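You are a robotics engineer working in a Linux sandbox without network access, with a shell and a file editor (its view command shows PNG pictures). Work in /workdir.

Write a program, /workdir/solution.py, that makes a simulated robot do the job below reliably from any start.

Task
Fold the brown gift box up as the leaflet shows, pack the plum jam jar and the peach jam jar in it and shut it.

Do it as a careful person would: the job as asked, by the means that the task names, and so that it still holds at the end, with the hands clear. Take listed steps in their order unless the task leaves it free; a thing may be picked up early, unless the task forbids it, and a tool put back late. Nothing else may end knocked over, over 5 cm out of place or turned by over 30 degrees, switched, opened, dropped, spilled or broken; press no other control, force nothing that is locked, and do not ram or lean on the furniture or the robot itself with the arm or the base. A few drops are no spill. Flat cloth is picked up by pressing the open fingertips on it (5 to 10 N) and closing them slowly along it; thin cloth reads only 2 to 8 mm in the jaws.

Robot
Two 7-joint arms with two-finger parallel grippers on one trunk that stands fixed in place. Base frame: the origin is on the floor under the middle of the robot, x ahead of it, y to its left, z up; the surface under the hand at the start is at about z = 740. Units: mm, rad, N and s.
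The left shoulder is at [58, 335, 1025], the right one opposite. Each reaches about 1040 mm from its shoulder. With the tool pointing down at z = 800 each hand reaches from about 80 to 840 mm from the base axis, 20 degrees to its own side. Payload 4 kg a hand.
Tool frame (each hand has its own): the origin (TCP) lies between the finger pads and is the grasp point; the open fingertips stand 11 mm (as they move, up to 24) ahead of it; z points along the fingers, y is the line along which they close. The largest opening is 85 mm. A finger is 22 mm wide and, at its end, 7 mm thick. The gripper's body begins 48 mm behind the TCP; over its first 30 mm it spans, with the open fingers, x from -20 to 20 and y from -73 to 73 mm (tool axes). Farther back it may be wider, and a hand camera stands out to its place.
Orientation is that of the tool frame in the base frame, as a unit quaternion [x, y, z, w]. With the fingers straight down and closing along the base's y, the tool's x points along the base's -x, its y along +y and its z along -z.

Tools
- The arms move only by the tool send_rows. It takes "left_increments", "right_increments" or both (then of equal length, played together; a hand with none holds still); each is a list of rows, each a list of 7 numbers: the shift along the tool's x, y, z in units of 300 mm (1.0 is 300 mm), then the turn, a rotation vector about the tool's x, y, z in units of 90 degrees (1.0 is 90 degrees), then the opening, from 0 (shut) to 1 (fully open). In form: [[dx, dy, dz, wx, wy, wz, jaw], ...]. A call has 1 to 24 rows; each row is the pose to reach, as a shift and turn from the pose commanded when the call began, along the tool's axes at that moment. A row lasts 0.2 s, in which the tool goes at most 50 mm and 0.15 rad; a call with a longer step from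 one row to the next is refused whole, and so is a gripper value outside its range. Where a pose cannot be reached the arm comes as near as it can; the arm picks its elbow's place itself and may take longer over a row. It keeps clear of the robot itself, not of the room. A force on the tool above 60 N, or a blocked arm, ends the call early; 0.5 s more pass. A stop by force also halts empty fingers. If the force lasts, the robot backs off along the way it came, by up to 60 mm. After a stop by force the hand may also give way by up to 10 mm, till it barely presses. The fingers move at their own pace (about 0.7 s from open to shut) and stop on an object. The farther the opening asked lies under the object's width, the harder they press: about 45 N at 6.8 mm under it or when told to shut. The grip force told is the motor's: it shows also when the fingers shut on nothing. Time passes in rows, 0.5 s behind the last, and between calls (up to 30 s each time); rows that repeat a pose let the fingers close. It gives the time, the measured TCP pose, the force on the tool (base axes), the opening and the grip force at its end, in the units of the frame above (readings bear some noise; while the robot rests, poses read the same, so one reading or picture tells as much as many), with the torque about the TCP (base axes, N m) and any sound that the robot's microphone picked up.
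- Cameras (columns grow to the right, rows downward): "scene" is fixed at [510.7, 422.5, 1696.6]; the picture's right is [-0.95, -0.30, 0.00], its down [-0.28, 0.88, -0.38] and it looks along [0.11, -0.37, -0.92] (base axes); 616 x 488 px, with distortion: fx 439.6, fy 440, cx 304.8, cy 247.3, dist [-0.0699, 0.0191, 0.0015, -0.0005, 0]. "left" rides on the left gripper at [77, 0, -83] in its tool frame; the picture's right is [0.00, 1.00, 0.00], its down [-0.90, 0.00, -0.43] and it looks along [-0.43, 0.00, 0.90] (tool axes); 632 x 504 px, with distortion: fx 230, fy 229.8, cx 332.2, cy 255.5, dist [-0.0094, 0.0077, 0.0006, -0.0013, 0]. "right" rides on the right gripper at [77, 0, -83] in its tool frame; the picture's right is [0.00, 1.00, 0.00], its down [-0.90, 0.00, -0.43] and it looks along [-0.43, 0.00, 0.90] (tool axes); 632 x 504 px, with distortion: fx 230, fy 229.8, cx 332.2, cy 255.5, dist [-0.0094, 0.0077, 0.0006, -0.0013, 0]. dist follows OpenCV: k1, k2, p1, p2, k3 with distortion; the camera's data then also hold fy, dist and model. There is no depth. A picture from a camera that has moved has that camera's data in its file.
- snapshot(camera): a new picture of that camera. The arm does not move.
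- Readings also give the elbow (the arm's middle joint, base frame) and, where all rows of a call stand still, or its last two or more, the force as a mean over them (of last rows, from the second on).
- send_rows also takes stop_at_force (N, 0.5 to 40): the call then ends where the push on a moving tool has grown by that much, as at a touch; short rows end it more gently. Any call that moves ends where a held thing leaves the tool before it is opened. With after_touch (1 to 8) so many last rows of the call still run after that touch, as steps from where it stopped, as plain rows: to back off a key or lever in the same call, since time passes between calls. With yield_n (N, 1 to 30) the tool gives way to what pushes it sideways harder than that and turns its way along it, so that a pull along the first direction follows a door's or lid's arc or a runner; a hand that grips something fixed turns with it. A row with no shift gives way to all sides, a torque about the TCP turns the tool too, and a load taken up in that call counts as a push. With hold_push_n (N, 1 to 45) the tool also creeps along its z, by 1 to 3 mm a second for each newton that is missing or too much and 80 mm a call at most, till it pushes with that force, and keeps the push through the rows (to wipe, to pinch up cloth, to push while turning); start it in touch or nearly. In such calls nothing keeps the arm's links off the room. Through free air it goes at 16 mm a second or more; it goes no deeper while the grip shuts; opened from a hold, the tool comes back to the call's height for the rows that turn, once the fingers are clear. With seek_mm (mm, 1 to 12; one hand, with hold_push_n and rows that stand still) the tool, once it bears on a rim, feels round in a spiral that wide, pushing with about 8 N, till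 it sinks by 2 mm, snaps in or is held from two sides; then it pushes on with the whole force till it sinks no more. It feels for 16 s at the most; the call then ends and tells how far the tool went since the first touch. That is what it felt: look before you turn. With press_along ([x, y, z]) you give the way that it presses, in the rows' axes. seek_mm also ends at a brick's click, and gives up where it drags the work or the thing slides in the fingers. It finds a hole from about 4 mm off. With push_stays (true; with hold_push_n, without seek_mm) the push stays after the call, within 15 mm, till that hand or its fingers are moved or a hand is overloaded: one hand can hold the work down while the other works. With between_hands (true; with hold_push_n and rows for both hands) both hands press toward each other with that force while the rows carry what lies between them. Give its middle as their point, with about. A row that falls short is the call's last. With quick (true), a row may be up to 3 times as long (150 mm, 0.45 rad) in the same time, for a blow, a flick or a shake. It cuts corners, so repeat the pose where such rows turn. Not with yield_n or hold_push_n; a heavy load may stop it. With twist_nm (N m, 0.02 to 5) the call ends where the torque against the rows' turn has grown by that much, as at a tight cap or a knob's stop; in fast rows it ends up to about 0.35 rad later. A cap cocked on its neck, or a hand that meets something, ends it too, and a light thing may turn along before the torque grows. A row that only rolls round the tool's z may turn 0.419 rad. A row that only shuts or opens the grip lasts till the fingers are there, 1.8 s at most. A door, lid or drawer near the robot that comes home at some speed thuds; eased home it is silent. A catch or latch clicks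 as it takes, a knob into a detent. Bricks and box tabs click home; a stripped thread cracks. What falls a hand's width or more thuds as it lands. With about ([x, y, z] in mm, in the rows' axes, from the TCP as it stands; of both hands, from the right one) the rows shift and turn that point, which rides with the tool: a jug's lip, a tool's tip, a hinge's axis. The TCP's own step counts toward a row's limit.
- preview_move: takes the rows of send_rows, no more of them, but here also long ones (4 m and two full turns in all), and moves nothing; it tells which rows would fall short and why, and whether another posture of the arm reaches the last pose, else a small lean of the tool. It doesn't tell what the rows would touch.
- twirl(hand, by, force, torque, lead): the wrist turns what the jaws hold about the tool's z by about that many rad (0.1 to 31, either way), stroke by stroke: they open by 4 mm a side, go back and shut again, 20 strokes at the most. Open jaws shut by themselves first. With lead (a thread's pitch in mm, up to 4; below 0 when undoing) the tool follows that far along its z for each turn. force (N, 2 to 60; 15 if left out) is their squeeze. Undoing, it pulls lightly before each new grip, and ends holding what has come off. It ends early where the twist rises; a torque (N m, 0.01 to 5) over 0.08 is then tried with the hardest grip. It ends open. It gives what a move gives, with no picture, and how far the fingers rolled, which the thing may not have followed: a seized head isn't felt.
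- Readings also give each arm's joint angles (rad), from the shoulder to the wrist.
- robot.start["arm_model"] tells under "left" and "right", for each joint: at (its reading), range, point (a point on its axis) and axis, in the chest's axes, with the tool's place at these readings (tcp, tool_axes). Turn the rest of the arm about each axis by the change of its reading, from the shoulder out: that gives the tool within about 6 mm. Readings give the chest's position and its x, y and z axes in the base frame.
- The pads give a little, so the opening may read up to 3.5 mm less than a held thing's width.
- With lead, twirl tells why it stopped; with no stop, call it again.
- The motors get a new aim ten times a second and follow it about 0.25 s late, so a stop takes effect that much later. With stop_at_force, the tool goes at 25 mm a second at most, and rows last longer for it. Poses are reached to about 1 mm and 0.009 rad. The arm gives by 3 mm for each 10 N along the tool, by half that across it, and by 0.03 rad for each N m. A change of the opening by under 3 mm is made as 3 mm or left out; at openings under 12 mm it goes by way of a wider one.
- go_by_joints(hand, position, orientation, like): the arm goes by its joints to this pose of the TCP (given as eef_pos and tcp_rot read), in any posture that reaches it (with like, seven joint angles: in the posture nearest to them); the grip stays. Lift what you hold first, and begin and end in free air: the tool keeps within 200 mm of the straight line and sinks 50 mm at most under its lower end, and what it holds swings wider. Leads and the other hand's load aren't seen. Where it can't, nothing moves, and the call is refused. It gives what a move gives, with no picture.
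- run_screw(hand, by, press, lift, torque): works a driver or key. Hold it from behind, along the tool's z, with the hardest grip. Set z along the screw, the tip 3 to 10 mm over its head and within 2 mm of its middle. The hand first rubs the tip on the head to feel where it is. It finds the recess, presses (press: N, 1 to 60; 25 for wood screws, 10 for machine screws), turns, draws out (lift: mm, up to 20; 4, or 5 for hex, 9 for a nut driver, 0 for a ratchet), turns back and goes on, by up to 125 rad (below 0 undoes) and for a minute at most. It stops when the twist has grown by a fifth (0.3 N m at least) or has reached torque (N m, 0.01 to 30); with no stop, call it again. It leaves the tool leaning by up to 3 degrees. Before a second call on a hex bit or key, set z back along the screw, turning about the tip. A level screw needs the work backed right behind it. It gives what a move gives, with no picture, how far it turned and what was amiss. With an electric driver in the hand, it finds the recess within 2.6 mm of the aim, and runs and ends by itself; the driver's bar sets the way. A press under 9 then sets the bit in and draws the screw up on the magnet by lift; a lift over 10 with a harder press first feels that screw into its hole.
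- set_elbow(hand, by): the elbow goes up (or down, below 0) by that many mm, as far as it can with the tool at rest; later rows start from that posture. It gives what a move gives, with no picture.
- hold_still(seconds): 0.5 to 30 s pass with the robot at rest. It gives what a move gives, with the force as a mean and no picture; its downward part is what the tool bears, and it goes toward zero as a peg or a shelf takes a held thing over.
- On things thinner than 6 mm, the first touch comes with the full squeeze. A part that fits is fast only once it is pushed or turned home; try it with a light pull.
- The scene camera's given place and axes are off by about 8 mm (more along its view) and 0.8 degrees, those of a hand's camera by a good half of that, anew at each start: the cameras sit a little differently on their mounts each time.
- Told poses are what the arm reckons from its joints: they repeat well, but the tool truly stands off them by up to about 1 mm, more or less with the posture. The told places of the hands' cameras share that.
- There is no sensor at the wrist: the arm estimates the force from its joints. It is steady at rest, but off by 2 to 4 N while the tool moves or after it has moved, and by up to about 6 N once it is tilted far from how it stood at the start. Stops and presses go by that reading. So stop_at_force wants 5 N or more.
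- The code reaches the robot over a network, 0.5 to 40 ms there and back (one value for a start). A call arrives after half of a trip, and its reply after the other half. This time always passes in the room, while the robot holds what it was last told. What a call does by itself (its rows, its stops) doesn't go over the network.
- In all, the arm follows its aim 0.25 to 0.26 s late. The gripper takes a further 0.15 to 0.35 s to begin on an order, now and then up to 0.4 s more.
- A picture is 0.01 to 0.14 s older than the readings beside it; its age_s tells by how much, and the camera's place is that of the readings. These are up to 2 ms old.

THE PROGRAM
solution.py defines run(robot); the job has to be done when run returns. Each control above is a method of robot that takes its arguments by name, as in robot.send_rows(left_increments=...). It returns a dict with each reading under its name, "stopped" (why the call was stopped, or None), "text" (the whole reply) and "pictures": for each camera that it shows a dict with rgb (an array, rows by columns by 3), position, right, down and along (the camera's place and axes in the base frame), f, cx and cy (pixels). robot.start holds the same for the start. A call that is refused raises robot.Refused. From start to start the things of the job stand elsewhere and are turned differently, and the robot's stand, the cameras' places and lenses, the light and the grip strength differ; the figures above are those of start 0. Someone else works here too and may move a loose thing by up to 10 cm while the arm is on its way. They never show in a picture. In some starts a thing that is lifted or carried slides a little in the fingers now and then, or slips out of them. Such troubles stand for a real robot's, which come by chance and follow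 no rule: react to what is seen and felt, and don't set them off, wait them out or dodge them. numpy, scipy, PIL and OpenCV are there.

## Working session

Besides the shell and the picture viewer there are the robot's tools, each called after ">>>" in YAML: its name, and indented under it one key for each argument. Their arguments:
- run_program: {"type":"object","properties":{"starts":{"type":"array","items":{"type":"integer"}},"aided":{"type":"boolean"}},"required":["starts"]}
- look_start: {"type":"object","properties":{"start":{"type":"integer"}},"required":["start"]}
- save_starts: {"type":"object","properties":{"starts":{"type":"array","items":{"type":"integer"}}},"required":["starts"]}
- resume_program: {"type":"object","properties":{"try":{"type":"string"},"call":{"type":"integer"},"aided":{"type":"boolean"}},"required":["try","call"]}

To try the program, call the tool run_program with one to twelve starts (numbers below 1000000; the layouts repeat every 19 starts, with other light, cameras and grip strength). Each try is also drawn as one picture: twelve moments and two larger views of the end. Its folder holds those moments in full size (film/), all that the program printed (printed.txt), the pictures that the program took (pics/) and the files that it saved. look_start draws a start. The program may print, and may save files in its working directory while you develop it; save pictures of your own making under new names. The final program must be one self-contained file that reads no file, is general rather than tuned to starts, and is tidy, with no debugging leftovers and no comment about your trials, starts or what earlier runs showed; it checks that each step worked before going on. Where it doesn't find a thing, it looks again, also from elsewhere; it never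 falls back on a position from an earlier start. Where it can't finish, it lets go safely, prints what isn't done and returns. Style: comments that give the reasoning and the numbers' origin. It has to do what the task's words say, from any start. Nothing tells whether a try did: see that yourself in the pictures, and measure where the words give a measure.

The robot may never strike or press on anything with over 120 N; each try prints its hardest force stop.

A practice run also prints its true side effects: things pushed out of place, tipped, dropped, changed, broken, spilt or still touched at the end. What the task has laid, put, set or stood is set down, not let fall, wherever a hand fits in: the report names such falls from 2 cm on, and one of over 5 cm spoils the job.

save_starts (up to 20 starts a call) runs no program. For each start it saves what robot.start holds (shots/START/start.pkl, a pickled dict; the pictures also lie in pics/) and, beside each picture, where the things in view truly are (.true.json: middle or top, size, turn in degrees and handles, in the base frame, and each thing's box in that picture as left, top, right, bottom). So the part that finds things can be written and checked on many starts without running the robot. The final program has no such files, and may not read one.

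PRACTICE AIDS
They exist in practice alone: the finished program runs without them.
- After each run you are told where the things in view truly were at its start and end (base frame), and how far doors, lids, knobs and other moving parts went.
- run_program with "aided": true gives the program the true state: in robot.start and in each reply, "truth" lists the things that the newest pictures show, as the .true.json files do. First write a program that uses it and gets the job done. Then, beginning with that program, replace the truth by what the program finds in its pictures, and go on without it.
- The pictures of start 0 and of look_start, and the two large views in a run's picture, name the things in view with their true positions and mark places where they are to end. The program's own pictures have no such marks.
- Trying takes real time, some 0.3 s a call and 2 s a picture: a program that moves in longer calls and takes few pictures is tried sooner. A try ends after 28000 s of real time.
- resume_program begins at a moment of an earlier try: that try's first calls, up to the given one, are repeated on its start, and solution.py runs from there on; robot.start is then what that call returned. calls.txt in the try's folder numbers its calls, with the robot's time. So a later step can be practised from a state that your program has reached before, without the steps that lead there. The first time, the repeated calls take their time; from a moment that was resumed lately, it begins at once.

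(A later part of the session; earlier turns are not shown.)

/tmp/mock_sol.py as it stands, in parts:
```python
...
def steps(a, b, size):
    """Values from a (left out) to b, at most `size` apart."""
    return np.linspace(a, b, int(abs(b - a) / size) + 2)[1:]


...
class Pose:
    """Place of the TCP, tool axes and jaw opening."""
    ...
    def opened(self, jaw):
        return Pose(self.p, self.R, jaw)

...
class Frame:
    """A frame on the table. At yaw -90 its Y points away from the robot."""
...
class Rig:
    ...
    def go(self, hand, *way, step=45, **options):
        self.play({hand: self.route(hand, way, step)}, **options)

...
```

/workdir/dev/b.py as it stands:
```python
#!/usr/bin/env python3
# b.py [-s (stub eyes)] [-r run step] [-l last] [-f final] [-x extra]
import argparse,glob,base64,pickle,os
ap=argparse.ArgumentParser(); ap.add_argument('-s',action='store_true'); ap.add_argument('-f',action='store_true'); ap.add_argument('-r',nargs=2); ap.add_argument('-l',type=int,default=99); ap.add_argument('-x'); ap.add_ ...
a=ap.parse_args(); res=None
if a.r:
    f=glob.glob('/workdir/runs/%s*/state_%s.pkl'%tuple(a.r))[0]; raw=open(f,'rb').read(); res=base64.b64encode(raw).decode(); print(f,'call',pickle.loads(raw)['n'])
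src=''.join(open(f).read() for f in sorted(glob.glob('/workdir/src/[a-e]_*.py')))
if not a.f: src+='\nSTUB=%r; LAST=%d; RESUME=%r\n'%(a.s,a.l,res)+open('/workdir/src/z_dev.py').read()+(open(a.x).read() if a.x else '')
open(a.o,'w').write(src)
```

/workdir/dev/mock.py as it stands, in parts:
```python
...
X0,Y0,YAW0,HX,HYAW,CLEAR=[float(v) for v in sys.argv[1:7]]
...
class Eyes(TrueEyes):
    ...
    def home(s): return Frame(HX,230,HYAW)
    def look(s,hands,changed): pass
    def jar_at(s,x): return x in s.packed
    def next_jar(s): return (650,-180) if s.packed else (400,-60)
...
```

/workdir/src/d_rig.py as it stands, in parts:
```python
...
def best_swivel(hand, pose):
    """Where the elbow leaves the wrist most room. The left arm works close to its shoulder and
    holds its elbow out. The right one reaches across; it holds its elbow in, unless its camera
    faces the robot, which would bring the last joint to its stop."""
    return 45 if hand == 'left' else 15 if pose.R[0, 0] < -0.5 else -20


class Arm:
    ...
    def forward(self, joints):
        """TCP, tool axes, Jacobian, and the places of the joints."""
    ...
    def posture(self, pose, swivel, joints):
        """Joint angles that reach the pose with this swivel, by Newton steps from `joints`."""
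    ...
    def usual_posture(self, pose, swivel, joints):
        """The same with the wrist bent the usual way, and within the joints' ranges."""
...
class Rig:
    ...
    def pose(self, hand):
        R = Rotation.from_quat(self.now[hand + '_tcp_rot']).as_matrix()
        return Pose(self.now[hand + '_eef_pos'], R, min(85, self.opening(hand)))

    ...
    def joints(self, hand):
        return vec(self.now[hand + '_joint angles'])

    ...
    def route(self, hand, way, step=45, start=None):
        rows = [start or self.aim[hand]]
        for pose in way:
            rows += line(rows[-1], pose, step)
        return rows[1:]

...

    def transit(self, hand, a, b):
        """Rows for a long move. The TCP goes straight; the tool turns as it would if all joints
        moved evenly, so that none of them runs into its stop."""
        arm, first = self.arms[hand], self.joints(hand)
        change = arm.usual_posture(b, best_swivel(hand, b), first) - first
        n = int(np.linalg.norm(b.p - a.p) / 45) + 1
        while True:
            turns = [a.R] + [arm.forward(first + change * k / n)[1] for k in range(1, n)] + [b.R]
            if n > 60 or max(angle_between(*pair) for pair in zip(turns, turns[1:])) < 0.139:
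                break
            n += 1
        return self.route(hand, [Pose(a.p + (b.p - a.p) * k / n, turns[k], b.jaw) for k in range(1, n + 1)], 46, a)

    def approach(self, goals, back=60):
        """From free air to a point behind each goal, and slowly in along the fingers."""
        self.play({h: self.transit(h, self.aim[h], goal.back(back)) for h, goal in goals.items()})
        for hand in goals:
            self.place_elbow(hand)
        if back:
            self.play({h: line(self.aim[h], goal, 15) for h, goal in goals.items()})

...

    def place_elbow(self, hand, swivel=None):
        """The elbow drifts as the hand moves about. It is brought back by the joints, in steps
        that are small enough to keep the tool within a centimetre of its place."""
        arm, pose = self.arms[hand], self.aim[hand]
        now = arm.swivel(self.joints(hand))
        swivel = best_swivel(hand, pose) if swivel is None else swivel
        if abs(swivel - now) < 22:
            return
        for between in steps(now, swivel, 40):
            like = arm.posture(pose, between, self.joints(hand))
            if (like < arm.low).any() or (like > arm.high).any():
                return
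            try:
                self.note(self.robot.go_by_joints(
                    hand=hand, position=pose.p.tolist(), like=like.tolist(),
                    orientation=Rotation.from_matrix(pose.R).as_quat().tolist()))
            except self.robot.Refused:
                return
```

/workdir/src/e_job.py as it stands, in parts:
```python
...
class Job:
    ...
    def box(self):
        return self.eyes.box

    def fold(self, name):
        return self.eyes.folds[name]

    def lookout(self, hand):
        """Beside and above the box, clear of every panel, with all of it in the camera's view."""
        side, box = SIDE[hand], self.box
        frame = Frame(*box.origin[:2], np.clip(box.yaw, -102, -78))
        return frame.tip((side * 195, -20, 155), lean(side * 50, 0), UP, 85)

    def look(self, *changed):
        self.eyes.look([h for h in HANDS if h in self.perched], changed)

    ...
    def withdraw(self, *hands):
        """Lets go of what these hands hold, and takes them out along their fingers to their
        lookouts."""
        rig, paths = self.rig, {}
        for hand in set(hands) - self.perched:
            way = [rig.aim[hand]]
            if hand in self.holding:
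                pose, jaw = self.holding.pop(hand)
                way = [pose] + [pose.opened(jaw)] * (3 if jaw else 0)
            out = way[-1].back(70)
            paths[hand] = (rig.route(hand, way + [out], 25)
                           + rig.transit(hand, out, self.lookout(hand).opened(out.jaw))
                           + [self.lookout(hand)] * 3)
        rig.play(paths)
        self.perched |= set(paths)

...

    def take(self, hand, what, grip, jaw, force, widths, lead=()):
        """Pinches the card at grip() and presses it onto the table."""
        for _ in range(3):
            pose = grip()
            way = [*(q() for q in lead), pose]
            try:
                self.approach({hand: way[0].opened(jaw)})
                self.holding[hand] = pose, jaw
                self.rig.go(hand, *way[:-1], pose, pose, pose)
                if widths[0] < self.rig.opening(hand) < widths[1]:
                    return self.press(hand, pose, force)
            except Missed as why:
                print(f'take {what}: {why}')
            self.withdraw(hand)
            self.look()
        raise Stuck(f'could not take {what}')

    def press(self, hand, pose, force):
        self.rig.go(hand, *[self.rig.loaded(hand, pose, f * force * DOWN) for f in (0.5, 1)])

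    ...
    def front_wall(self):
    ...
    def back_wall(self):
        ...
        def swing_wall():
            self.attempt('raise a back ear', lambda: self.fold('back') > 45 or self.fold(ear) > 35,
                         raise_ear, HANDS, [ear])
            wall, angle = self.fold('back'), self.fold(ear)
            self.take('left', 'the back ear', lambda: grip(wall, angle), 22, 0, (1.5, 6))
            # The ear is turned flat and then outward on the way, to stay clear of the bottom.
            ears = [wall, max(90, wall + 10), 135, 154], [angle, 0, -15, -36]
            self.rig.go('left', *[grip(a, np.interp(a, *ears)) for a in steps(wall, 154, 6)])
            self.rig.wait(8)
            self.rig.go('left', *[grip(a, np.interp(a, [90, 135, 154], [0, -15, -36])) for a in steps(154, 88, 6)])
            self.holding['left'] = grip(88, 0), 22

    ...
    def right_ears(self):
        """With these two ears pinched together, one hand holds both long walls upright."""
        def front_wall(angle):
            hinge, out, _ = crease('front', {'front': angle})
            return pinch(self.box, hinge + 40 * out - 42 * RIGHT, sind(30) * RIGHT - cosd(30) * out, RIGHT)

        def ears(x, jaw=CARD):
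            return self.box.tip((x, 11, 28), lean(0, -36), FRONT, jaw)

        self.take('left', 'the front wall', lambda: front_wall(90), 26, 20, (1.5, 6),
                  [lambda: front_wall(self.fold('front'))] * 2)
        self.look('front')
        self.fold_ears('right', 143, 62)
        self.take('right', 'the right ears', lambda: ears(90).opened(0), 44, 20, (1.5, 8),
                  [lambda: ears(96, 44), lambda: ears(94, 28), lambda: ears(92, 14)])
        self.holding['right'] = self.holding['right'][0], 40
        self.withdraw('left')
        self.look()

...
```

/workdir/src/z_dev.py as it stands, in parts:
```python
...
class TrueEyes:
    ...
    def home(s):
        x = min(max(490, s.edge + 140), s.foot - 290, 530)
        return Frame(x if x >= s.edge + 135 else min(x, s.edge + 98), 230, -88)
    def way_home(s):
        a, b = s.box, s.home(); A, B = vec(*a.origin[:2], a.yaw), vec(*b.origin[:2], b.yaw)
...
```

```bash
cd /workdir/src; python3 - <<'E'
s=open('d_rig.py').read()
a=s.index('    def transit(self'); b=s.index('    def approach(self')
s=s[:a]+'''    def transit(self, hand, a, b, outward=False):
        """Rows for a long move. The tool turns as it would if all joints moved evenly, so that none
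        runs into its stop. The TCP goes straight, early on the way out and late on the way in:
        the hand does most of its turning away from the box."""
        arm, first = self.arms[hand], self.joints(hand)
        change = arm.usual_posture(b, best_swivel(hand, b), first) - first
        for n in range(int(np.linalg.norm(b.p - a.p) / 23) + 1, 70):
            turns = [a.R] + [arm.forward(first + change * k / n)[1] for k in range(1, n)] + [b.R]
            if max(map(angle_between, turns, turns[1:])) < 0.139:
                break
        parts = np.clip(np.linspace(0, 2, n + 1) - (not outward), 0, 1)
        way = [Pose(a.p + (b.p - a.p) * part, R, b.jaw) for part, R in zip(parts, turns)]
        return self.route(hand, way[1:], 47, a)

'''+s[b:]
s=s.replace('''        for between in steps(now, swivel, 40):
''','''        change = arm.posture(pose, swivel, self.joints(hand)) - self.joints(hand)
        stray = np.linalg.norm(arm.forward(self.joints(hand) + change / 2)[0] - pose.p)
        for between in np.linspace(now, swivel, int(np.sqrt(stray / 10)) + 2)[1:]:
''')
s=s.replace("def place_elbow(self, hand, swivel=None):","def place_elbow(self, hand):").replace("""        now = arm.swivel(self.joints(hand))
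        swivel = best_swivel(hand, pose) if swivel is None else swivel
        if abs(swivel - now) < 22:""","""        now, swivel = arm.swivel(self.joints(hand)), best_swivel(hand, pose)
        if abs(swivel - now) < 25:""")
open('d_rig.py','w').write(s)
s=open('e_job.py').read()
s=s.replace("self.lookout(hand).opened(out.jaw))","self.lookout(hand).opened(out.jaw), True)")
open('e_job.py','w').write(s)
E
cd /workdir; python3 dev/mock.py 572 196 -90 490 -92 1 2>&1 | grep -v "jump\[" | cut -c1-250; for a in "415 189 -98 410 -92" "482 148 -10 530 -95"; do echo; python3 dev/mock.py $a 0 2>&1 | grep -v "jump\[\|STEP" | cut -c1-200; done
```

```text
STEP 0 survey [0] t=0.0
      jump deviates 10
STEP 1 square_up [6] t=18.0
STEP 2 front_wall [10] t=30.4
     front_wall>st>stroke>bend 9 {'other': (1.9, 8)}
     front_wall>st>stroke>bend 8 {'other': (7.6, 0)}
STEP 3 back_wall [18] t=56.1
     back_wall>st>swing_wall>withdraw 23 {'r:link/FRO': (5.5, 0)}
     back_wall>st>swing_wall>take>approach>approach 15 {'l j6': (1.1, 14)}
     back_wall>st>swing_wall>take>approach>approach 4 {'l j6': (1.7, 0)}
STEP 4 right_ears [35] t=103.1
      jump deviates 11
     right_ears>withdraw 16 {'l:link/FRO': (5.8, 0), 'l:f+/FRO': (1.0, 4)}
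STEP 5 left_wall [58] t=158.1
     left_wall>side_wall>st>roll>fold_ears>st>sweep 13 {'l wrist': (0.3, 12)}
     left_wall>side_wall>st>roll>fold_ears>st>sweep 7 {'l wrist': (0.6, 1)}
     left_wall>side_wall>st>roll 20 {'l wrist': (1.3, 19)}
     left_wall>side_wall>st>roll 10 {'l wrist': (1.3, 0)}
     left_wall>side_wall>st>roll 6 {'l wrist': (2.3, 3)}
     left_wall>side_wall>press_home>approach>approach 18 {'l j7': (1.5, 17)}
STEP 6 right_wall [89] t=236.1
     right_wall>withdraw 24 {'r:link/rFE': (0.3, 0)}
     right_wall>side_wall>st>roll>fold_ears>st>sweep>approach>approach 8 {'r wrist': (1.5, 7)}
      jump deviates 13
     right_wall>withdraw 24 {'l:link/lO': (9.2, 0), 'l:link/lT': (7.8, 0)}
STEP 7 pack [130] t=336.9
     pack>st>carry_jar 5 {'r:link/lO': (8.3, 0), 'r:link/lT': (4.2, 0), 'r:link/lI': (4.5, 0)}
     pack>st>carry_jar 5 {'r:link/rO': (8.0, 0), 'r:link/rT': (4.0, 0), 'r:link/rI': (4.7, 0)}
STEP 8 lid_flaps [146] t=375.7
     lid_flaps>take>approach>approach 4 {'r:body/rW': (9.0, 3)}
     lid_flaps>fold_wing>st>sweep>approach>approach 4 {'l:link/lW': (4.3, 3)}
     lid_flaps>withdraw 15 {'r:link/rW': (-0.7, 0), 'r:body/rW': (9.0, 0)}
     lid_flaps>take>approach>approach 4 {'l:link/lW': (2.2, 3)}
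     lid_flaps>fold_wing>st>sweep>approach>approach 4 {'r:link/rW': (4.6, 3)}
     lid_flaps>withdraw 24 {'l:link/lW': (7.0, 0)}
STEP 9 shut [182] t=465.0
DONE 488.1 clicks 0

      jump deviates 10
     right_ears>take>approach>approach 7 {'l j4': (1.8, 6)}
     right_ears>take>approach>approach 4 {'l j4': (1.2, 3)}
     right_ears>fold_ears>st>sweep 12 {'r j7': (1.5, 7), 'r j5': (0.3, 11)}
     right_ears>fold_ears>st>sweep 6 {'r j5': (0.5, 1), 'r j7': (0.4, 5)}
     right_ears>fold_ears>withdraw 12 {'r j7': (0.3, 5)}
     right_ears>fold_ears>st>sweep>approach>approach 4 {'r wrist': (1.7, 3)}
     right_ears>fold_ears>st>sweep 12 {'r wrist': (1.7, 0)}
     left_wall>side_wall>st>roll>fold_ears>st>sweep 13 {'l wrist': (-0.9, 12), 'l j4': (1.6, 12)}
     left_wall>side_wall>st>roll>fold_ears>st>sweep 7 {'l j4': (1.7, 1), 'l wrist': (-0.5, 1)}
     left_wall>side_wall>st>roll 7 {'r wrist': (-3.3, 6)}
     left_wall>side_wall>st>roll 7 {'r wrist': (-1.7, 1)}
     left_wall>side_wall>st>roll 20 {'l j4': (0.8, 19), 'l wrist': (-0.9, 19)}
     left_wall>side_wall>st>roll 10 {'l j4': (0.8, 0), 'l wrist': (-0.9, 0)}
     left_wall>side_wall>st>roll 6 {'l j4': (0.8, 3), 'l wrist': (0.9, 3)}
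     left_wall>side_wall>withdraw 23 {'l j4': (1.1, 1)}
     left_wall>side_wall>press_home>approach>approach 20 {'l j7': (0.0, 19)}
      jump deviates 13
     left_wall>side_wall>press_home>approach>approach 4 {'l j4': (1.5, 3)}
     left_wall>side_wall>press_home>press 2 {'l j4': (1.4, 1)}
     left_wall>side_wall>withdraw 22 {'l j4': (1.5, 1)}
     right_wall>take>approach>approach 15 {'l j4': (1.8, 14)}
     right_wall>take>approach>approach 4 {'l j4': (1.5, 3)}
     right_wall>take>press 2 {'l j4': (1.5, 1)}
     right_wall>side_wall>st>roll>fold_ears>st>sweep>approach>approach 5 {'r wrist': (2.2, 3), 'r j7': (0.8, 4)}
     right_wall>side_wall>st>roll>fold_ears>withdraw 11 {'r j4': (1.9, 4)}
     right_wall>side_wall>st>roll>approach>approach 12 {'r j4': (0.1, 11)}
     right_wall>side_wall>st>roll 7 {'l j4': (1.5, 0)}
     right_wall>side_wall>st>roll 4 {'r j4': (0.3, 0)}
     right_wall>side_wall>st>roll 7 {'l j4': (1.5, 6)}
     right_wall>side_wall>st>roll>press 2 {'l j4': (1.5, 1)}
     right_wall>side_wall>st>roll 20 {'r j4': (1.1, 0), 'r wrist': (-8.6, 19)}
     right_wall>side_wall>st>roll 10 {'r wrist': (-8.6, 0)}
     right_wall>side_wall>st>roll 6 {'r wrist': (-9.9, 5)}
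     right_wall>side_wall>withdraw 21 {'r wrist': (-11.3, 3)}
     right_wall>side_wall>press_home>approach>approach 14 {'r wrist': (1.8, 0)}
     right_wall>side_wall>withdraw 6 {'r wrist': (0.4, 2)}
     right_wall>withdraw 24 {'l j4': (1.5, 0)}
     pack>st>carry_jar>approach>approach 14 {'r wrist': (1.6, 0)}
     pack>withdraw 6 {'r wrist': (0.4, 2)}
     pack>st>carry_jar>approach>approach 15 {'r wrist': (0.7, 0)}
     pack>withdraw 24 {'r wrist': (0.6, 23)}
     lid_flaps>take>approach>approach 10 {'r wrist': (2.2, 9)}
      jump deviates 11
      jump deviates 11
     lid_flaps>fold_wing>st>sweep 14 {'l wrist': (2.2, 13)}
     lid_flaps>fold_wing>st>sweep 14 {'r j5': (0.4, 13)}
     lid_flaps>fold_wing>st>sweep 7 {'r j5': (0.9, 1)}
     lid_flaps>fold_wing>withdraw 10 {'r j4': (0.8, 3)}
DONE 490.8 clicks 0

      jump deviates 10
     back_wall>st>swing_wall>take>approach>approach 23 {'l j6': (0.1, 21), 'l MISS': (-68.3, 22), 'l j4': (0.0, 22)}
     back_wall>st>swing_wall>take>approach>approach 4 {'l MISS': (-60.8, 0), 'l j4': (0.0, 0), 'l j6': (0.0, 2)}
     left_wall>side_wall>st>roll>fold_ears>st>sweep 13 {'l wrist': (1.6, 12)}
     left_wall>side_wall>st>roll>fold_ears>st>sweep 7 {'l wrist': (2.0, 1)}
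     left_wall>side_wall>st>roll 20 {'l wrist': (2.1, 19)}
     left_wall>side_wall>st>roll 10 {'l wrist': (2.2, 0)}
     right_wall>side_wall>st>roll>fold_ears>st>sweep>approach>approach 8 {'r wrist': (1.7, 7)}
      jump deviates 13
DONE 500.7 clicks 0
```

```bash
cd /workdir/src; python3 - <<'E'
s=open('e_job.py').read()
s=s.replace('''        self.take('left', 'the front wall', lambda: front_wall(90), 26, 20, (1.5, 6),
                  [lambda: front_wall(self.fold('front'))] * 2)
''','''        self.take('left', 'the front wall', lambda: front_wall(90), 26, 0, (1.5, 6),
                  [lambda: front_wall(self.fold('front'))] * 2)
        # The lid is up and needs no room any more, so the box can stand where the arms work best.
        self.eyes.box = self.eyes.workplace()
        self.holding['left'] = front_wall(90), 26
        self.rig.go('left', front_wall(90), step=12)
        self.press('left', front_wall(90), 20)
''')
s=s.replace("def take(self, hand, what, grip, jaw, force, widths, lead=()):","def take(self, hand, what, grip, jaw, force, widths, lead=(), back=60):").replace("self.approach({hand: way[0].opened(jaw)})","self.approach({hand: way[0].opened(jaw)}, back)").replace("22, 0, (1.5, 6))","22, 0, (1.5, 6), back=45)")
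s=s.replace("return self.press(hand, pose, force)","return force and self.press(hand, pose, force)")
open('e_job.py','w').write(s)
s=open('z_dev.py').read()
s=s.replace('''        x = min(max(490, s.edge + 140), s.foot - 290, 530)
        return Frame(x if x >= s.edge + 135 else min(x, s.edge + 98), 230, -88)
''','''        x = min(max(470, s.edge + 140), s.foot - 290, 500)
        return Frame(x if x >= s.edge + 135 else min(x, s.edge + 98), 225, -88)
    def workplace(s): return Frame(np.clip(s.edge + 130, 495, 525), 225, -90)
''')
open('z_dev.py','w').write(s)
s=open('../dev/mock.py').read()
s=s.replace("    def look(s,hands,changed): pass","    def look(s,hands,changed): pass\n    def workplace(s): return Frame(max(495,HX+20),225,-90)")
open('../dev/mock.py','w').write(s)
E
cd /workdir; for a in "415 189 -98 410 -92" "482 148 -10 505 -88"; do echo; python3 dev/mock.py $a 0 2>&1 | grep -v "jump\[\|STEP" | cut -c1-200; done; python3 dev/b.py -s
```

```text
      jump deviates 10
     right_ears>take>approach>approach 7 {'l j4': (1.8, 6)}
     right_ears>take>approach>approach 4 {'l j4': (1.2, 3)}
     left_wall>side_wall>st>roll>fold_ears>st>sweep 13 {'l wrist': (-0.4, 12)}
     left_wall>side_wall>st>roll>fold_ears>st>sweep 7 {'l wrist': (0.0, 1)}
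     left_wall>side_wall>st>roll 20 {'l wrist': (1.4, 19)}
     left_wall>side_wall>st>roll 10 {'l wrist': (1.4, 0)}
     left_wall>side_wall>st>roll 6 {'l wrist': (2.4, 3)}
     left_wall>side_wall>press_home>approach>approach 18 {'l j7': (1.9, 17)}
     right_wall>side_wall>st>roll>fold_ears>st>sweep>approach>approach 7 {'r wrist': (2.4, 6)}
      jump deviates 11
     lid_flaps>fold_wing>st>sweep 14 {'l wrist': (1.9, 13)}
DONE 490.3 clicks 0

      jump deviates 10
     back_wall>st>swing_wall>take>approach>approach 15 {'l j6': (1.8, 14)}
      jump deviates 11
     left_wall>side_wall>st>roll>fold_ears>st>sweep 13 {'l wrist': (0.1, 12)}
     left_wall>side_wall>st>roll>fold_ears>st>sweep 7 {'l wrist': (0.5, 1)}
     left_wall>side_wall>st>roll 20 {'l wrist': (2.0, 19)}
     left_wall>side_wall>st>roll 10 {'l wrist': (2.0, 0)}
     lid_flaps>fold_wing>st>sweep 14 {'l wrist': (2.2, 13)}
DONE 487.5 clicks 0
```

```bash
cd /workdir && ls && wc -l src/*.py && cat src/a_geom.py src/b_box.py
```

```text
dev
pics
runs
shots
solution.py
src
start0
view
  121 src/a_geom.py
   56 src/b_box.py
  205 src/d_rig.py
  480 src/e_job.py
  103 src/z_dev.py
  965 total
"""Fold the gift box as its leaflet shows, pack the two jam jars and shut the lid.

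One hand holds the card while the other folds. After every fold a free hand looks at the box, a
model of the hinged panels is fitted to the picture, and a fold that fell short is made again.

Lengths are in mm, angles in degrees, forces in N. The box's own frame has its origin under the
middle of the bottom panel, X to the right, Y from the front wall to the lid, z up from the table.
"""
import cv2
import numpy as np
from scipy.optimize import least_squares
from scipy.spatial.transform import Rotation

HANDS = ('left', 'right')
SIDE = {'left': -1, 'right': 1}
OTHER = {'left': 'right', 'right': 'left'}
TABLE = 740.0
UP, DOWN = np.array([0., 0., 1.]), np.array([0., 0., -1.])
FRONT, BACK = np.array([0., -1., 0.]), np.array([0., 1., 0.])
RIGHT = np.array([1., 0., 0.])


class Missed(Exception):
    """A stroke did not go as planned; another attempt may."""


class Stuck(Exception):
    """The job cannot go on."""


# ---------------------------------------------------------------------------------- geometry

def vec(*v):
    return np.array(v if len(v) > 1 else v[0], float)


def unit(v):
    return vec(v) / np.linalg.norm(v)


def sind(a):
    return np.sin(np.radians(a))


def cosd(a):
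    return np.cos(np.radians(a))


def rotation(rotvec):
    return cv2.Rodrigues(vec(rotvec))[0]


def turn(axis, angle):
    return rotation(unit(axis) * np.radians(angle))


def steps(a, b, size):
    """Values from a (left out) to b, at most `size` apart."""
    return np.linspace(a, b, int(abs(b - a) / size) + 2)[1:]


def axes(z, x):
    """Tool axes with the fingers along z and the camera on the side of x."""
    z = unit(z)
    x = unit(vec(x) - z * (vec(x) @ z))
    return np.column_stack([x, np.cross(z, x), z])


def lean(ax, ay):
    """Direction of fingers that point down from a wrist leaning by ax toward X and ay toward Y."""
    a = np.hypot(ax, ay)
    return DOWN if a < 1e-9 else -vec(sind(a) * ax / a, sind(a) * ay / a, cosd(a))


def tip_ahead(jaw):
    """How far the fingertips stand ahead of the TCP. They swing on 57 mm links: 11 open, 24 shut."""
    return np.sqrt(57 ** 2 - (jaw / 2 - 5.5) ** 2) - 32.7


class Pose:
    """Place of the TCP, tool axes and jaw opening."""

    def __init__(self, p, R, jaw):
        self.p, self.R, self.jaw = vec(p), np.array(R), float(jaw)

    def moved(self, shift):
        return Pose(self.p + shift, self.R, self.jaw)

    def back(self, distance):
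        return self.moved(-distance * self.R[:, 2])

    def opened(self, jaw):
        return Pose(self.p, self.R, jaw)

    def about(self, point, axis, angle):
        T = turn(axis, angle)
        return Pose(point + T @ (self.p - point), T @ self.R, self.jaw)


class Frame:
    """A frame on the table. At yaw -90 its Y points away from the robot."""

    def __init__(self, x, y, yaw=-90.0):
        self.origin, self.yaw, self.R = vec(x, y, TABLE), yaw, turn(UP, yaw)

    def world(self, points):
        return self.origin + vec(points) @ self.R.T

    def local(self, points):
        return (vec(points) - self.origin) @ self.R

    def tip(self, at, z, x, jaw=0, finger=None):
        """Pose with the point between the fingertips at `at`, or the pad's end of the finger
        that lies on the side `finger`. All arguments are in this frame."""
        R = axes(z, x)
        offset = vec(0, 0, tip_ahead(jaw))
        if finger is not None:
            offset[1] = np.sign(R[:, 1] @ finger) * jaw / 2
        return Pose(self.world(vec(at) - R @ offset), self.R @ R, jaw)


# ------------------------------------------------------------------------- the box's panels

CARD = 3.0                          # thickness; the creases lie in the middle of it
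JAR_RADIUS, JAR_HEIGHT = 24.0, 46.0


def symmetric(half):
    return half + [(-x, y) for x, y in half[::-1]]


def cut_out():
    """name: (parent, a point of the crease, the way the flat panel leads from it, outline).
    Measured on the flat blank. Panels that come in pairs are named (kind, side)."""
    corner = [(57 + 20 * cosd(a), 257 + 20 * sind(a)) for a in (0, 30, 60, 90)]
    ear = [(90, 56.5), (134, 56.5), (138, 60), (138, 98.5), (115, 112), (90, 113.5)]
    wing = [(82.3, 119), (96.5, 123), (112.5, 134), (124.5, 148), (135.3, 165), (135.3, 197),
            (82.3, 215)]
    panels = {
        'base': (None, (0, 0), (0, 1), symmetric([(93, -54), (93, 54)])),
        'front': ('base', (0, -54), (0, -1), symmetric([(90, -54), (90, -115.5)])),
        'back': ('base', (0, 54), (0, 1), symmetric([(90, 54), (90, 117)])),
        'lid': ('back', (0, 117), (0, 1), symmetric([(82.3, 117), (82.3, 221.5)])),
        'tuck': ('lid', (0, 221.5), (0, 1), symmetric([(77, 221.5)] + corner))}
    for s in (-1, 1):
        for kind, parent, (x, y), outline in (
                ('front ear', 'front', (90, -54), [(x, -y) for x, y in ear]),
                ('back ear', 'back', (90, 54), ear),
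                ('wing', 'lid', (82.3, 117), wing),
                ('outer', 'base', (93, 0), [(93, -55), (156.3, -55), (156.3, 55), (93, 55)]),
                ('top', ('outer', s), (156.3, 0), [(156.3, -51), (163, -51), (163, 51), (156.3, 51)]),
                ('inner', ('top', s), (163, 0), [(163, -51), (222, -48), (222, 48), (163, 51)])):
            panels[kind, s] = (parent, (s * x, y), (s, 0), [(s * x, y) for x, y in outline])
    return panels


PANELS = cut_out()


def placement(name, folds):
    """Rotation and shift that take a panel from the flat blank to its place under these folds."""
    parent, at, way, _ = PANELS[name]
    if parent is None:
        return np.eye(3), np.zeros(3)
    R, shift = placement(parent, folds)
    hinge = vec(*at, CARD / 2)
    T = turn((way[1], -way[0], 0), folds.get(name, 0))
    return R @ T, shift + R @ (hinge - T @ hinge)


def crease(name, folds):
    """A point of the panel's crease, the way the panel leads from it, and its inside's normal."""
    R, shift = placement(name, folds)
    _, at, way, _ = PANELS[name]
    return R @ vec(*at, CARD / 2) + shift, R @ vec(*way, 0), R[:, 2]
```

```bash
cd /workdir && cat src/d_rig.py src/z_dev.py
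```

```text
# ------------------------------------------------------------------------------------ motion

def line(a, b, step=45):
    """Rows from pose a to pose b, within the limits of 50 mm and 0.15 rad a row."""
    rotvec = Rotation.from_matrix(a.R.T @ b.R).as_rotvec()
    n = int(max(np.linalg.norm(b.p - a.p) / step, np.linalg.norm(rotvec) / 0.14) * 0.999) + 1
    return [Pose(a.p + (b.p - a.p) * k / n, a.R @ rotation(rotvec * k / n), b.jaw)
            for k in range(1, n + 1)]


def angle_between(A, B):
    return np.arccos(np.clip((np.trace(A.T @ B) - 1) / 2, -1, 1))


def best_swivel(hand, pose):
    """Where the elbow leaves the wrist most room. The left arm works close to its shoulder and
    holds its elbow out. The right one reaches across; it holds its elbow in, unless its camera
    faces the robot, which would bring the last joint to its stop."""
    return 45 if hand == 'left' else 15 if pose.R[0, 0] < -0.5 else -20


class Arm:
    """An arm's kinematics in the base frame, from robot.start['arm_model']."""

    def __init__(self, start, hand):
        model = start['arm_model'][hand]
        chest, origin = vec(start['chest axes']), vec(start['chest position'])
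        self.at, (self.low, self.high) = vec(model['at']), vec(model['range']).T
        self.points, self.axes = vec(model['point']) @ chest + origin, vec(model['axis']) @ chest
        self.tcp, self.R = vec(model['tcp']) @ chest + origin, (vec(model['tool_axes']) @ chest).T
        self.side = SIDE[hand]

    def forward(self, joints):
        """TCP, tool axes, Jacobian, and the places of the joints."""
        R, shift, points, axes_now = np.eye(3), np.zeros(3), [], []
        for point, axis, angle in zip(self.points, self.axes, joints - self.at):
            points.append(R @ point + shift)
            axes_now.append(R @ axis)
            T = rotation(axes_now[-1] * angle)
            R, shift = T @ R, T @ (shift - points[-1]) + points[-1]
        p, points, axes_now = R @ self.tcp + shift, vec(points), vec(axes_now)
        return p, R @ self.R, np.hstack([np.cross(axes_now, p - points), axes_now]).T, points

    def swivel(self, joints):
        """How far the elbow is swung outward from straight up, about shoulder and wrist."""
        shoulder, elbow, wrist = self.forward(joints)[3][[1, 3, 5]]
        way = unit(wrist - shoulder)
        up = unit(UP - way * way[2])
        outward = np.cross(way, up) * self.side
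        return np.degrees(np.arctan2((elbow - shoulder) @ outward, (elbow - shoulder) @ up))

    def posture(self, pose, swivel, joints):
        """Joint angles that reach the pose with this swivel, by Newton steps from `joints`."""
        for _ in range(40):
            p, R, jacobian, _ = self.forward(joints)
            now = self.swivel(joints)
            miss = np.r_[pose.p - p, 300 * Rotation.from_matrix(pose.R @ R.T).as_rotvec(),
                         5 * (swivel - now)]
            if np.abs(miss).max() < 0.3:
                break
            slope = [(self.swivel(joints + nudge) - now) / 1e-4 for nudge in 1e-4 * np.eye(7)[:3]]
            M = np.vstack([jacobian[:3], 300 * jacobian[3:], 5 * np.r_[slope, np.zeros(4)]])
            step = np.linalg.solve(M.T @ M + 4 * np.eye(7), M.T @ miss)
            joints = joints + step * min(1, 0.4 / np.abs(step).max())
        return joints

    def usual_posture(self, pose, swivel, joints):
        """The same with the wrist bent the usual way, and within the joints' ranges."""
        joints = self.posture(pose, swivel, joints)
        if joints[5] < 0:
            joints = joints * (1, 1, 1, 1, 1, -1, 1) + (0, 0, 0, 0, np.pi, 0, np.pi)
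        joints[:6] = (joints[:6] + np.pi) % (2 * np.pi) - np.pi
        joints[6] = (joints[6] + 2.4) % (2 * np.pi) - 2.4
        return joints


class Rig:
    """Drives both hands by poses in the base frame, and remembers what each was last told."""

    def __init__(self, robot):
        self.robot, self.now, self.clicks = robot, robot.start, 0
        self.arms = {h: Arm(robot.start, h) for h in HANDS}
        self.aim = {h: self.pose(h) for h in HANDS}

    def pose(self, hand):
        R = Rotation.from_quat(self.now[hand + '_tcp_rot']).as_matrix()
        return Pose(self.now[hand + '_eef_pos'], R, min(85, self.opening(hand)))

    def opening(self, hand):
        return self.now[hand + '_opening']

    def joints(self, hand):
        return vec(self.now[hand + '_joint angles'])

    def note(self, reply):
        self.now = reply
        self.clicks += reply['text'].count('click')

    def send(self, paths, **options):
        """One call. Returns why it ended early, or None."""
        for hand, path in paths.items():
            a = self.aim[hand]
            options[hand + '_increments'] = [
                np.r_[a.R.T @ (q.p - a.p) / 300,
                      Rotation.from_matrix(a.R.T @ q.R).as_rotvec() / (np.pi / 2),
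                      np.clip(q.jaw / 85, 0, 1)].tolist() for q in path]
        try:
            self.note(self.robot.send_rows(**options))
        except self.robot.Refused as refusal:
            return f'refused: {refusal}'
        why = self.now['stopped']
        for hand in HANDS:
            if hand in paths:
                self.aim[hand] = paths[hand][-1]
            # After a stop, and where it fell short, a hand counts from where it stands.
            if self.now['stopped'] or f'{hand} hand out of reach' in self.now['text']:
                self.aim[hand] = self.pose(hand).opened(self.aim[hand].jaw)
                why = why or f'the {hand} hand is out of reach'
        return why

    def play(self, paths, **options):
        """Plays rows of any number. Card that slides along the pads stops a call as a lost load
        would; such a call is taken up again at the row it had come to."""
        resumed = 0
        while any(paths.values()):
            n = min(24, max(map(len, paths.values())))
            paths = {h: path + [(path or [self.aim[h]])[-1]] * (n - len(path))
                     for h, path in paths.items()}
            why = self.send({h: path[:n] for h, path in paths.items()}, **options)
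            if why and 'left the tool' in why and resumed < 4 and not self.carrying:
                resumed += 1
                row = min(n, int(why.split('row ')[1].split()[0]))
                paths = {h: line(self.aim[h], path[row - 1]) + path[row:]
                         for h, path in paths.items()}
            elif why:
                raise Missed(why)
            else:
                paths = {h: path[n:] for h, path in paths.items()}

    carrying = False

    def route(self, hand, way, step=45, start=None):
        rows = [start or self.aim[hand]]
        for pose in way:
            rows += line(rows[-1], pose, step)
        return rows[1:]

    def go(self, hand, *way, step=45, **options):
        self.play({hand: self.route(hand, way, step)}, **options)

    def transit(self, hand, a, b, outward=False):
        """Rows for a long move. The tool turns as it would if all joints moved evenly, so that none
        runs into its stop. The TCP goes straight, early on the way out and late on the way in:
        the hand does most of its turning away from the box."""
        arm, first = self.arms[hand], self.joints(hand)
        change = arm.usual_posture(b, best_swivel(hand, b), first) - first
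        for n in range(int(np.linalg.norm(b.p - a.p) / 23) + 1, 70):
            turns = [a.R] + [arm.forward(first + change * k / n)[1] for k in range(1, n)] + [b.R]
            if max(map(angle_between, turns, turns[1:])) < 0.139:
                break
        parts = np.clip(np.linspace(0, 2, n + 1) - (not outward), 0, 1)
        way = [Pose(a.p + (b.p - a.p) * part, R, b.jaw) for part, R in zip(parts, turns)]
        return self.route(hand, way[1:], 47, a)

    def approach(self, goals, back=60):
        """From free air to a point behind each goal, and slowly in along the fingers."""
        self.play({h: self.transit(h, self.aim[h], goal.back(back)) for h, goal in goals.items()})
        for hand in goals:
            self.place_elbow(hand)
        if back:
            self.play({h: line(self.aim[h], goal, 15) for h, goal in goals.items()})

    def wait(self, seconds):
        self.note(self.robot.hold_still(seconds=seconds))

    def loaded(self, hand, pose, force):
        """The aim at which a hand that is held back at `pose` exerts `force`. The arm gives in
        its joints (rad per N mm, big and small motors) and by 0.2 to 0.33 mm/N in its wrist."""
        jacobian = self.arms[hand].forward(self.joints(hand))[2]
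        give = jacobian @ (np.repeat([0.96e-6, 1.75e-6], [4, 3]) * (jacobian[:3].T @ force))
        z = pose.R[:, 2]
        return Pose(pose.p + give[:3] + 0.2 * force + 0.13 * z * (z @ force),
                    rotation(give[3:]) @ pose.R, pose.jaw)

    def place_elbow(self, hand):
        """The elbow drifts as the hand moves about. It is brought back by the joints, in steps
        that are small enough to keep the tool within a centimetre of its place."""
        arm, pose = self.arms[hand], self.aim[hand]
        now, swivel = arm.swivel(self.joints(hand)), best_swivel(hand, pose)
        if abs(swivel - now) < 25:
            return
        change = arm.posture(pose, swivel, self.joints(hand)) - self.joints(hand)
        stray = np.linalg.norm(arm.forward(self.joints(hand) + change / 2)[0] - pose.p)
        for between in np.linspace(now, swivel, int(np.sqrt(stray / 10)) + 2)[1:]:
            like = arm.posture(pose, between, self.joints(hand))
            if (like < arm.low).any() or (like > arm.high).any():
                return
            try:
                self.note(self.robot.go_by_joints(
                    hand=hand, position=pose.p.tolist(), like=like.tolist(),
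                    orientation=Rotation.from_matrix(pose.R).as_quat().tolist()))
            except self.robot.Refused:
                return



# ======== development aids
import pickle, json, time, os
np.set_printoptions(suppress=True, linewidth=220, precision=1)
NAMES = {'front wall': 'front', 'back wall': 'back', 'lid': 'lid', 'tuck flap': 'tuck'}
for _h, _s in SIDE.items():
    NAMES.update({_h + ' front ear': ('front ear', _s), _h + ' back ear': ('back ear', _s), _h + ' lid wing': ('wing', _s),
                  _h + ' outer wall': ('outer', _s), _h + ' wall top': ('top', _s), _h + ' inner wall': ('inner', _s)})
def short(n): return n.upper()[:3] if isinstance(n, str) else 'lr'[n[1] > 0] + ''.join(w[0] for w in n[0].split()).upper()
def show(folds): return ' '.join('%s=%.0f' % (short(n), a) for n, a in folds.items() if abs(a) > 2.5)
def true_state(truths, folds):
    T = {t['name'].replace('brown gift box', '').strip(): t for L in truths for t in L}
    seen = {NAMES[k]: t['now'] for k, t in T.items() if k in NAMES}
    folds = {**folds, **seen}; P = []; Q = []
    for k, t in T.items():
        if k in NAMES and NAMES[k] in ('front', 'back', ('outer', 1), ('outer', -1), ('inner', 1), ('inner', -1)):
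            n = NAMES[k]
            if n[0] == 'inner' and abs(folds.get(('outer', n[1]), 0)) > 5: continue
            P.append(crease(n, folds)[0][:2]); Q.append(t['pivot'][:2])
    box = None
    if '' in T:
        b = T['']; P.append((0, 0)); Q.append(b['centre'][:2]); P = vec(P); Q = vec(Q); p = P - P.mean(0); q = Q - Q.mean(0); w = (p ** 2).sum()
        y2 = np.degrees(np.arctan2((p[:, 0] * q[:, 1] - p[:, 1] * q[:, 0]).sum(), (p * q).sum()))
        yaw = (y2 * w + b['yaw'] * 3300) / (w + 3300)
        box = Frame(*(Q.mean(0) - turn(UP, yaw)[:2, :2] @ P.mean(0)), yaw)
    jars = {k: vec(t['centre']) for k, t in T.items() if 'jar' in k and 'goal' not in k}
    return box, seen, jars
LAYOUT = [(523,163,390,815),(499,26,345,770),(539,201,340,785),(572,196,400,875),(482,148,355,755),(602,122,390,850),(532,122,335,805),(561,184,410,890),(462,11,355,840),(558,132,365,850),(415,189,245,705),(610,213,410,845),(551,-33,410,920),(517,136,360,815),(496,129,345,810),(559,3,410,885),(502,161,340,815),(518,139,345,815),(558,70,330,770)]
class Spy:
    """counts calls, keeps every picture with the readings"""
    def __init__(s, robot): s.robot = robot; s.start = robot.start; s.Refused = robot.Refused; s.n = 0; s.last = robot.start; s.shots = []
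    def __getattr__(s, name):
        f = getattr(s.robot, name)
        def call(**kw):
            r = f(**kw); s.n += 1; s.last = r
            if name == 'snapshot': s.shots.append({k: v for k, v in r.items() if k != 'text'})
            for l in r['text'].splitlines():
                if not l.startswith(('t:', 'left_', 'right_', 'chest', 'left joints', 'right joints', 'truth')): print('   NOTE[%d]' % s.n, l[:200])
            if name == 'go_by_joints': print('   jump[%d]' % s.n, kw['hand'], np.round(kw['like'], 2).tolist(), 't', r['t'])
            TRACE.append((s.n, name, r['t'], {k: r[k] for k in r if k.startswith(('left_', 'right_'))}))
            return r
        return call
TRACE = []
class TrueEyes:
    def __init__(s, robot, rig):
        s.robot, s.rig = robot, rig; s.folds = {n: 0. for n in PANELS if n != 'base'}; s.jars = {}; s.box = None
    def take(s, cams, tag, changed=()):
        s.robot.shots = []
        for c in cams: s.robot.snapshot(camera=c)
        shots = s.robot.shots + ([{k: v for k, v in s.robot.start.items() if k != 'text'}] if tag == 'survey' else [])
        prior = (s.box and (*s.box.origin[:2], s.box.yaw), dict(s.folds))
        box, seen, jars = true_state([r['truth'] for r in shots[::-1]], s.folds)
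        s.box = box or s.box; s.folds.update(seen); s.jars.update(jars)
        pickle.dump(dict(shots=shots, tag=tag, changed=changed, prior=prior, box=(*s.box.origin[:2], s.box.yaw), folds=dict(s.folds), seen=seen, jars=dict(s.jars)), open('look_%03d.pkl' % s.robot.n, 'wb'))
        print('  look[%d] t=%.0f %s (%.1f %.1f %.1f) %s | unseen %s | sw %s' % (s.robot.n, s.robot.last['t'], ''.join(c[0] for c in cams), *s.box.origin[:2], s.box.yaw, show(s.folds), [short(n) for n in changed if n not in seen], [round(s.rig.arms[h].swivel(s.rig.joints(h))) for h in HANDS]))
    def survey(s):
        s.take(['left', 'right', 'scene'], 'survey')
        s.edge, s.foot = min(LAYOUT, key=lambda l: np.hypot(*(s.box.origin[:2] - l[:2])))[2:]
    def calibrate(s): s.take(HANDS, 'calibrate')
    def look(s, hands, changed): s.take(hands, 'look', changed)
    def home(s):
        x = min(max(470, s.edge + 140), s.foot - 290, 500)
        return Frame(x if x >= s.edge + 135 else min(x, s.edge + 98), 225, -88)
    def workplace(s): return Frame(np.clip(s.edge + 130, 495, 525), 225, -90)
    def way_home(s):
        a, b = s.box, s.home(); A, B = vec(*a.origin[:2], a.yaw), vec(*b.origin[:2], b.yaw)
        return [Frame(*(A + (B - A) * (f, min(1, 2 * f), f))) for f in np.linspace(0, 1, 17)]
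    def jar_at(s, x): return any(np.linalg.norm(s.box.local(c)[:2] - (x, 0)) < 25 for c in s.jars.values())
    def next_jar(s):
        if s.rig.aim['right'].jaw < 80: s.take(['right'], 'jar')
        return min((c for c in s.jars.values() if np.abs(s.box.local(c)[:2]).max() > 90), key=lambda c: -c[1])[:2]
if STUB: Eyes = TrueEyes

def run(robot):
    spy = Spy(robot); first = 0
    if RESUME:
        import base64
        state = pickle.loads(base64.b64decode(RESUME)); spy.start = {**state['start'], **robot.start}
    job = Job(spy)
    def pack(o):
        if isinstance(o, Pose): return ('Pose', o.p, o.R, o.jaw)
        if isinstance(o, Frame): return ('Frame', *o.origin[:2], o.yaw)
        if isinstance(o, dict): return {k: pack(v) for k, v in o.items()}
        if isinstance(o, (list, tuple)): return type(o)(pack(v) for v in o)
        return o
    def unpack(o):
        if isinstance(o, tuple) and o and isinstance(o[0], str) and o[0] in ('Pose', 'Frame'): return {'Pose': Pose, 'Frame': Frame}[o[0]](*o[1:])
        if isinstance(o, dict): return {k: unpack(v) for k, v in o.items()}
        if isinstance(o, (list, tuple)): return type(o)(unpack(v) for v in o)
        return o
    if RESUME:
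        first = state['step']; spy.n = state['n']; job.rig.aim = unpack(state['aim']); job.holding = unpack(state['holding']); job.perched = state['perched']; job.eyes.__dict__.update(unpack(state['eyes']))
    try:
        for k, step in list(enumerate(STEPS))[first:LAST]:
            print('STEP', k, step.__name__, '[%d] t=%s' % (spy.n, spy.last['t']))
            pickle.dump(dict(step=k, n=spy.n, aim=pack(job.rig.aim), holding=pack(job.holding), perched=job.perched, start={k: spy.start[k] for k in ('arm_model', 'chest axes', 'chest position')},
                             eyes=pack({k: v for k, v in job.eyes.__dict__.items() if k not in ('robot', 'rig', 'views')})), open('state_%d.pkl' % k, 'wb'))
            step(job)
        print('DONE', spy.last['t'], 'clicks', job.rig.clicks)
    except (Stuck, Missed) as why:
        print('FAILED', repr(why), '[%d]' % spy.n)
    finally:
        pickle.dump(TRACE, open('trace.pkl', 'wb'))
```

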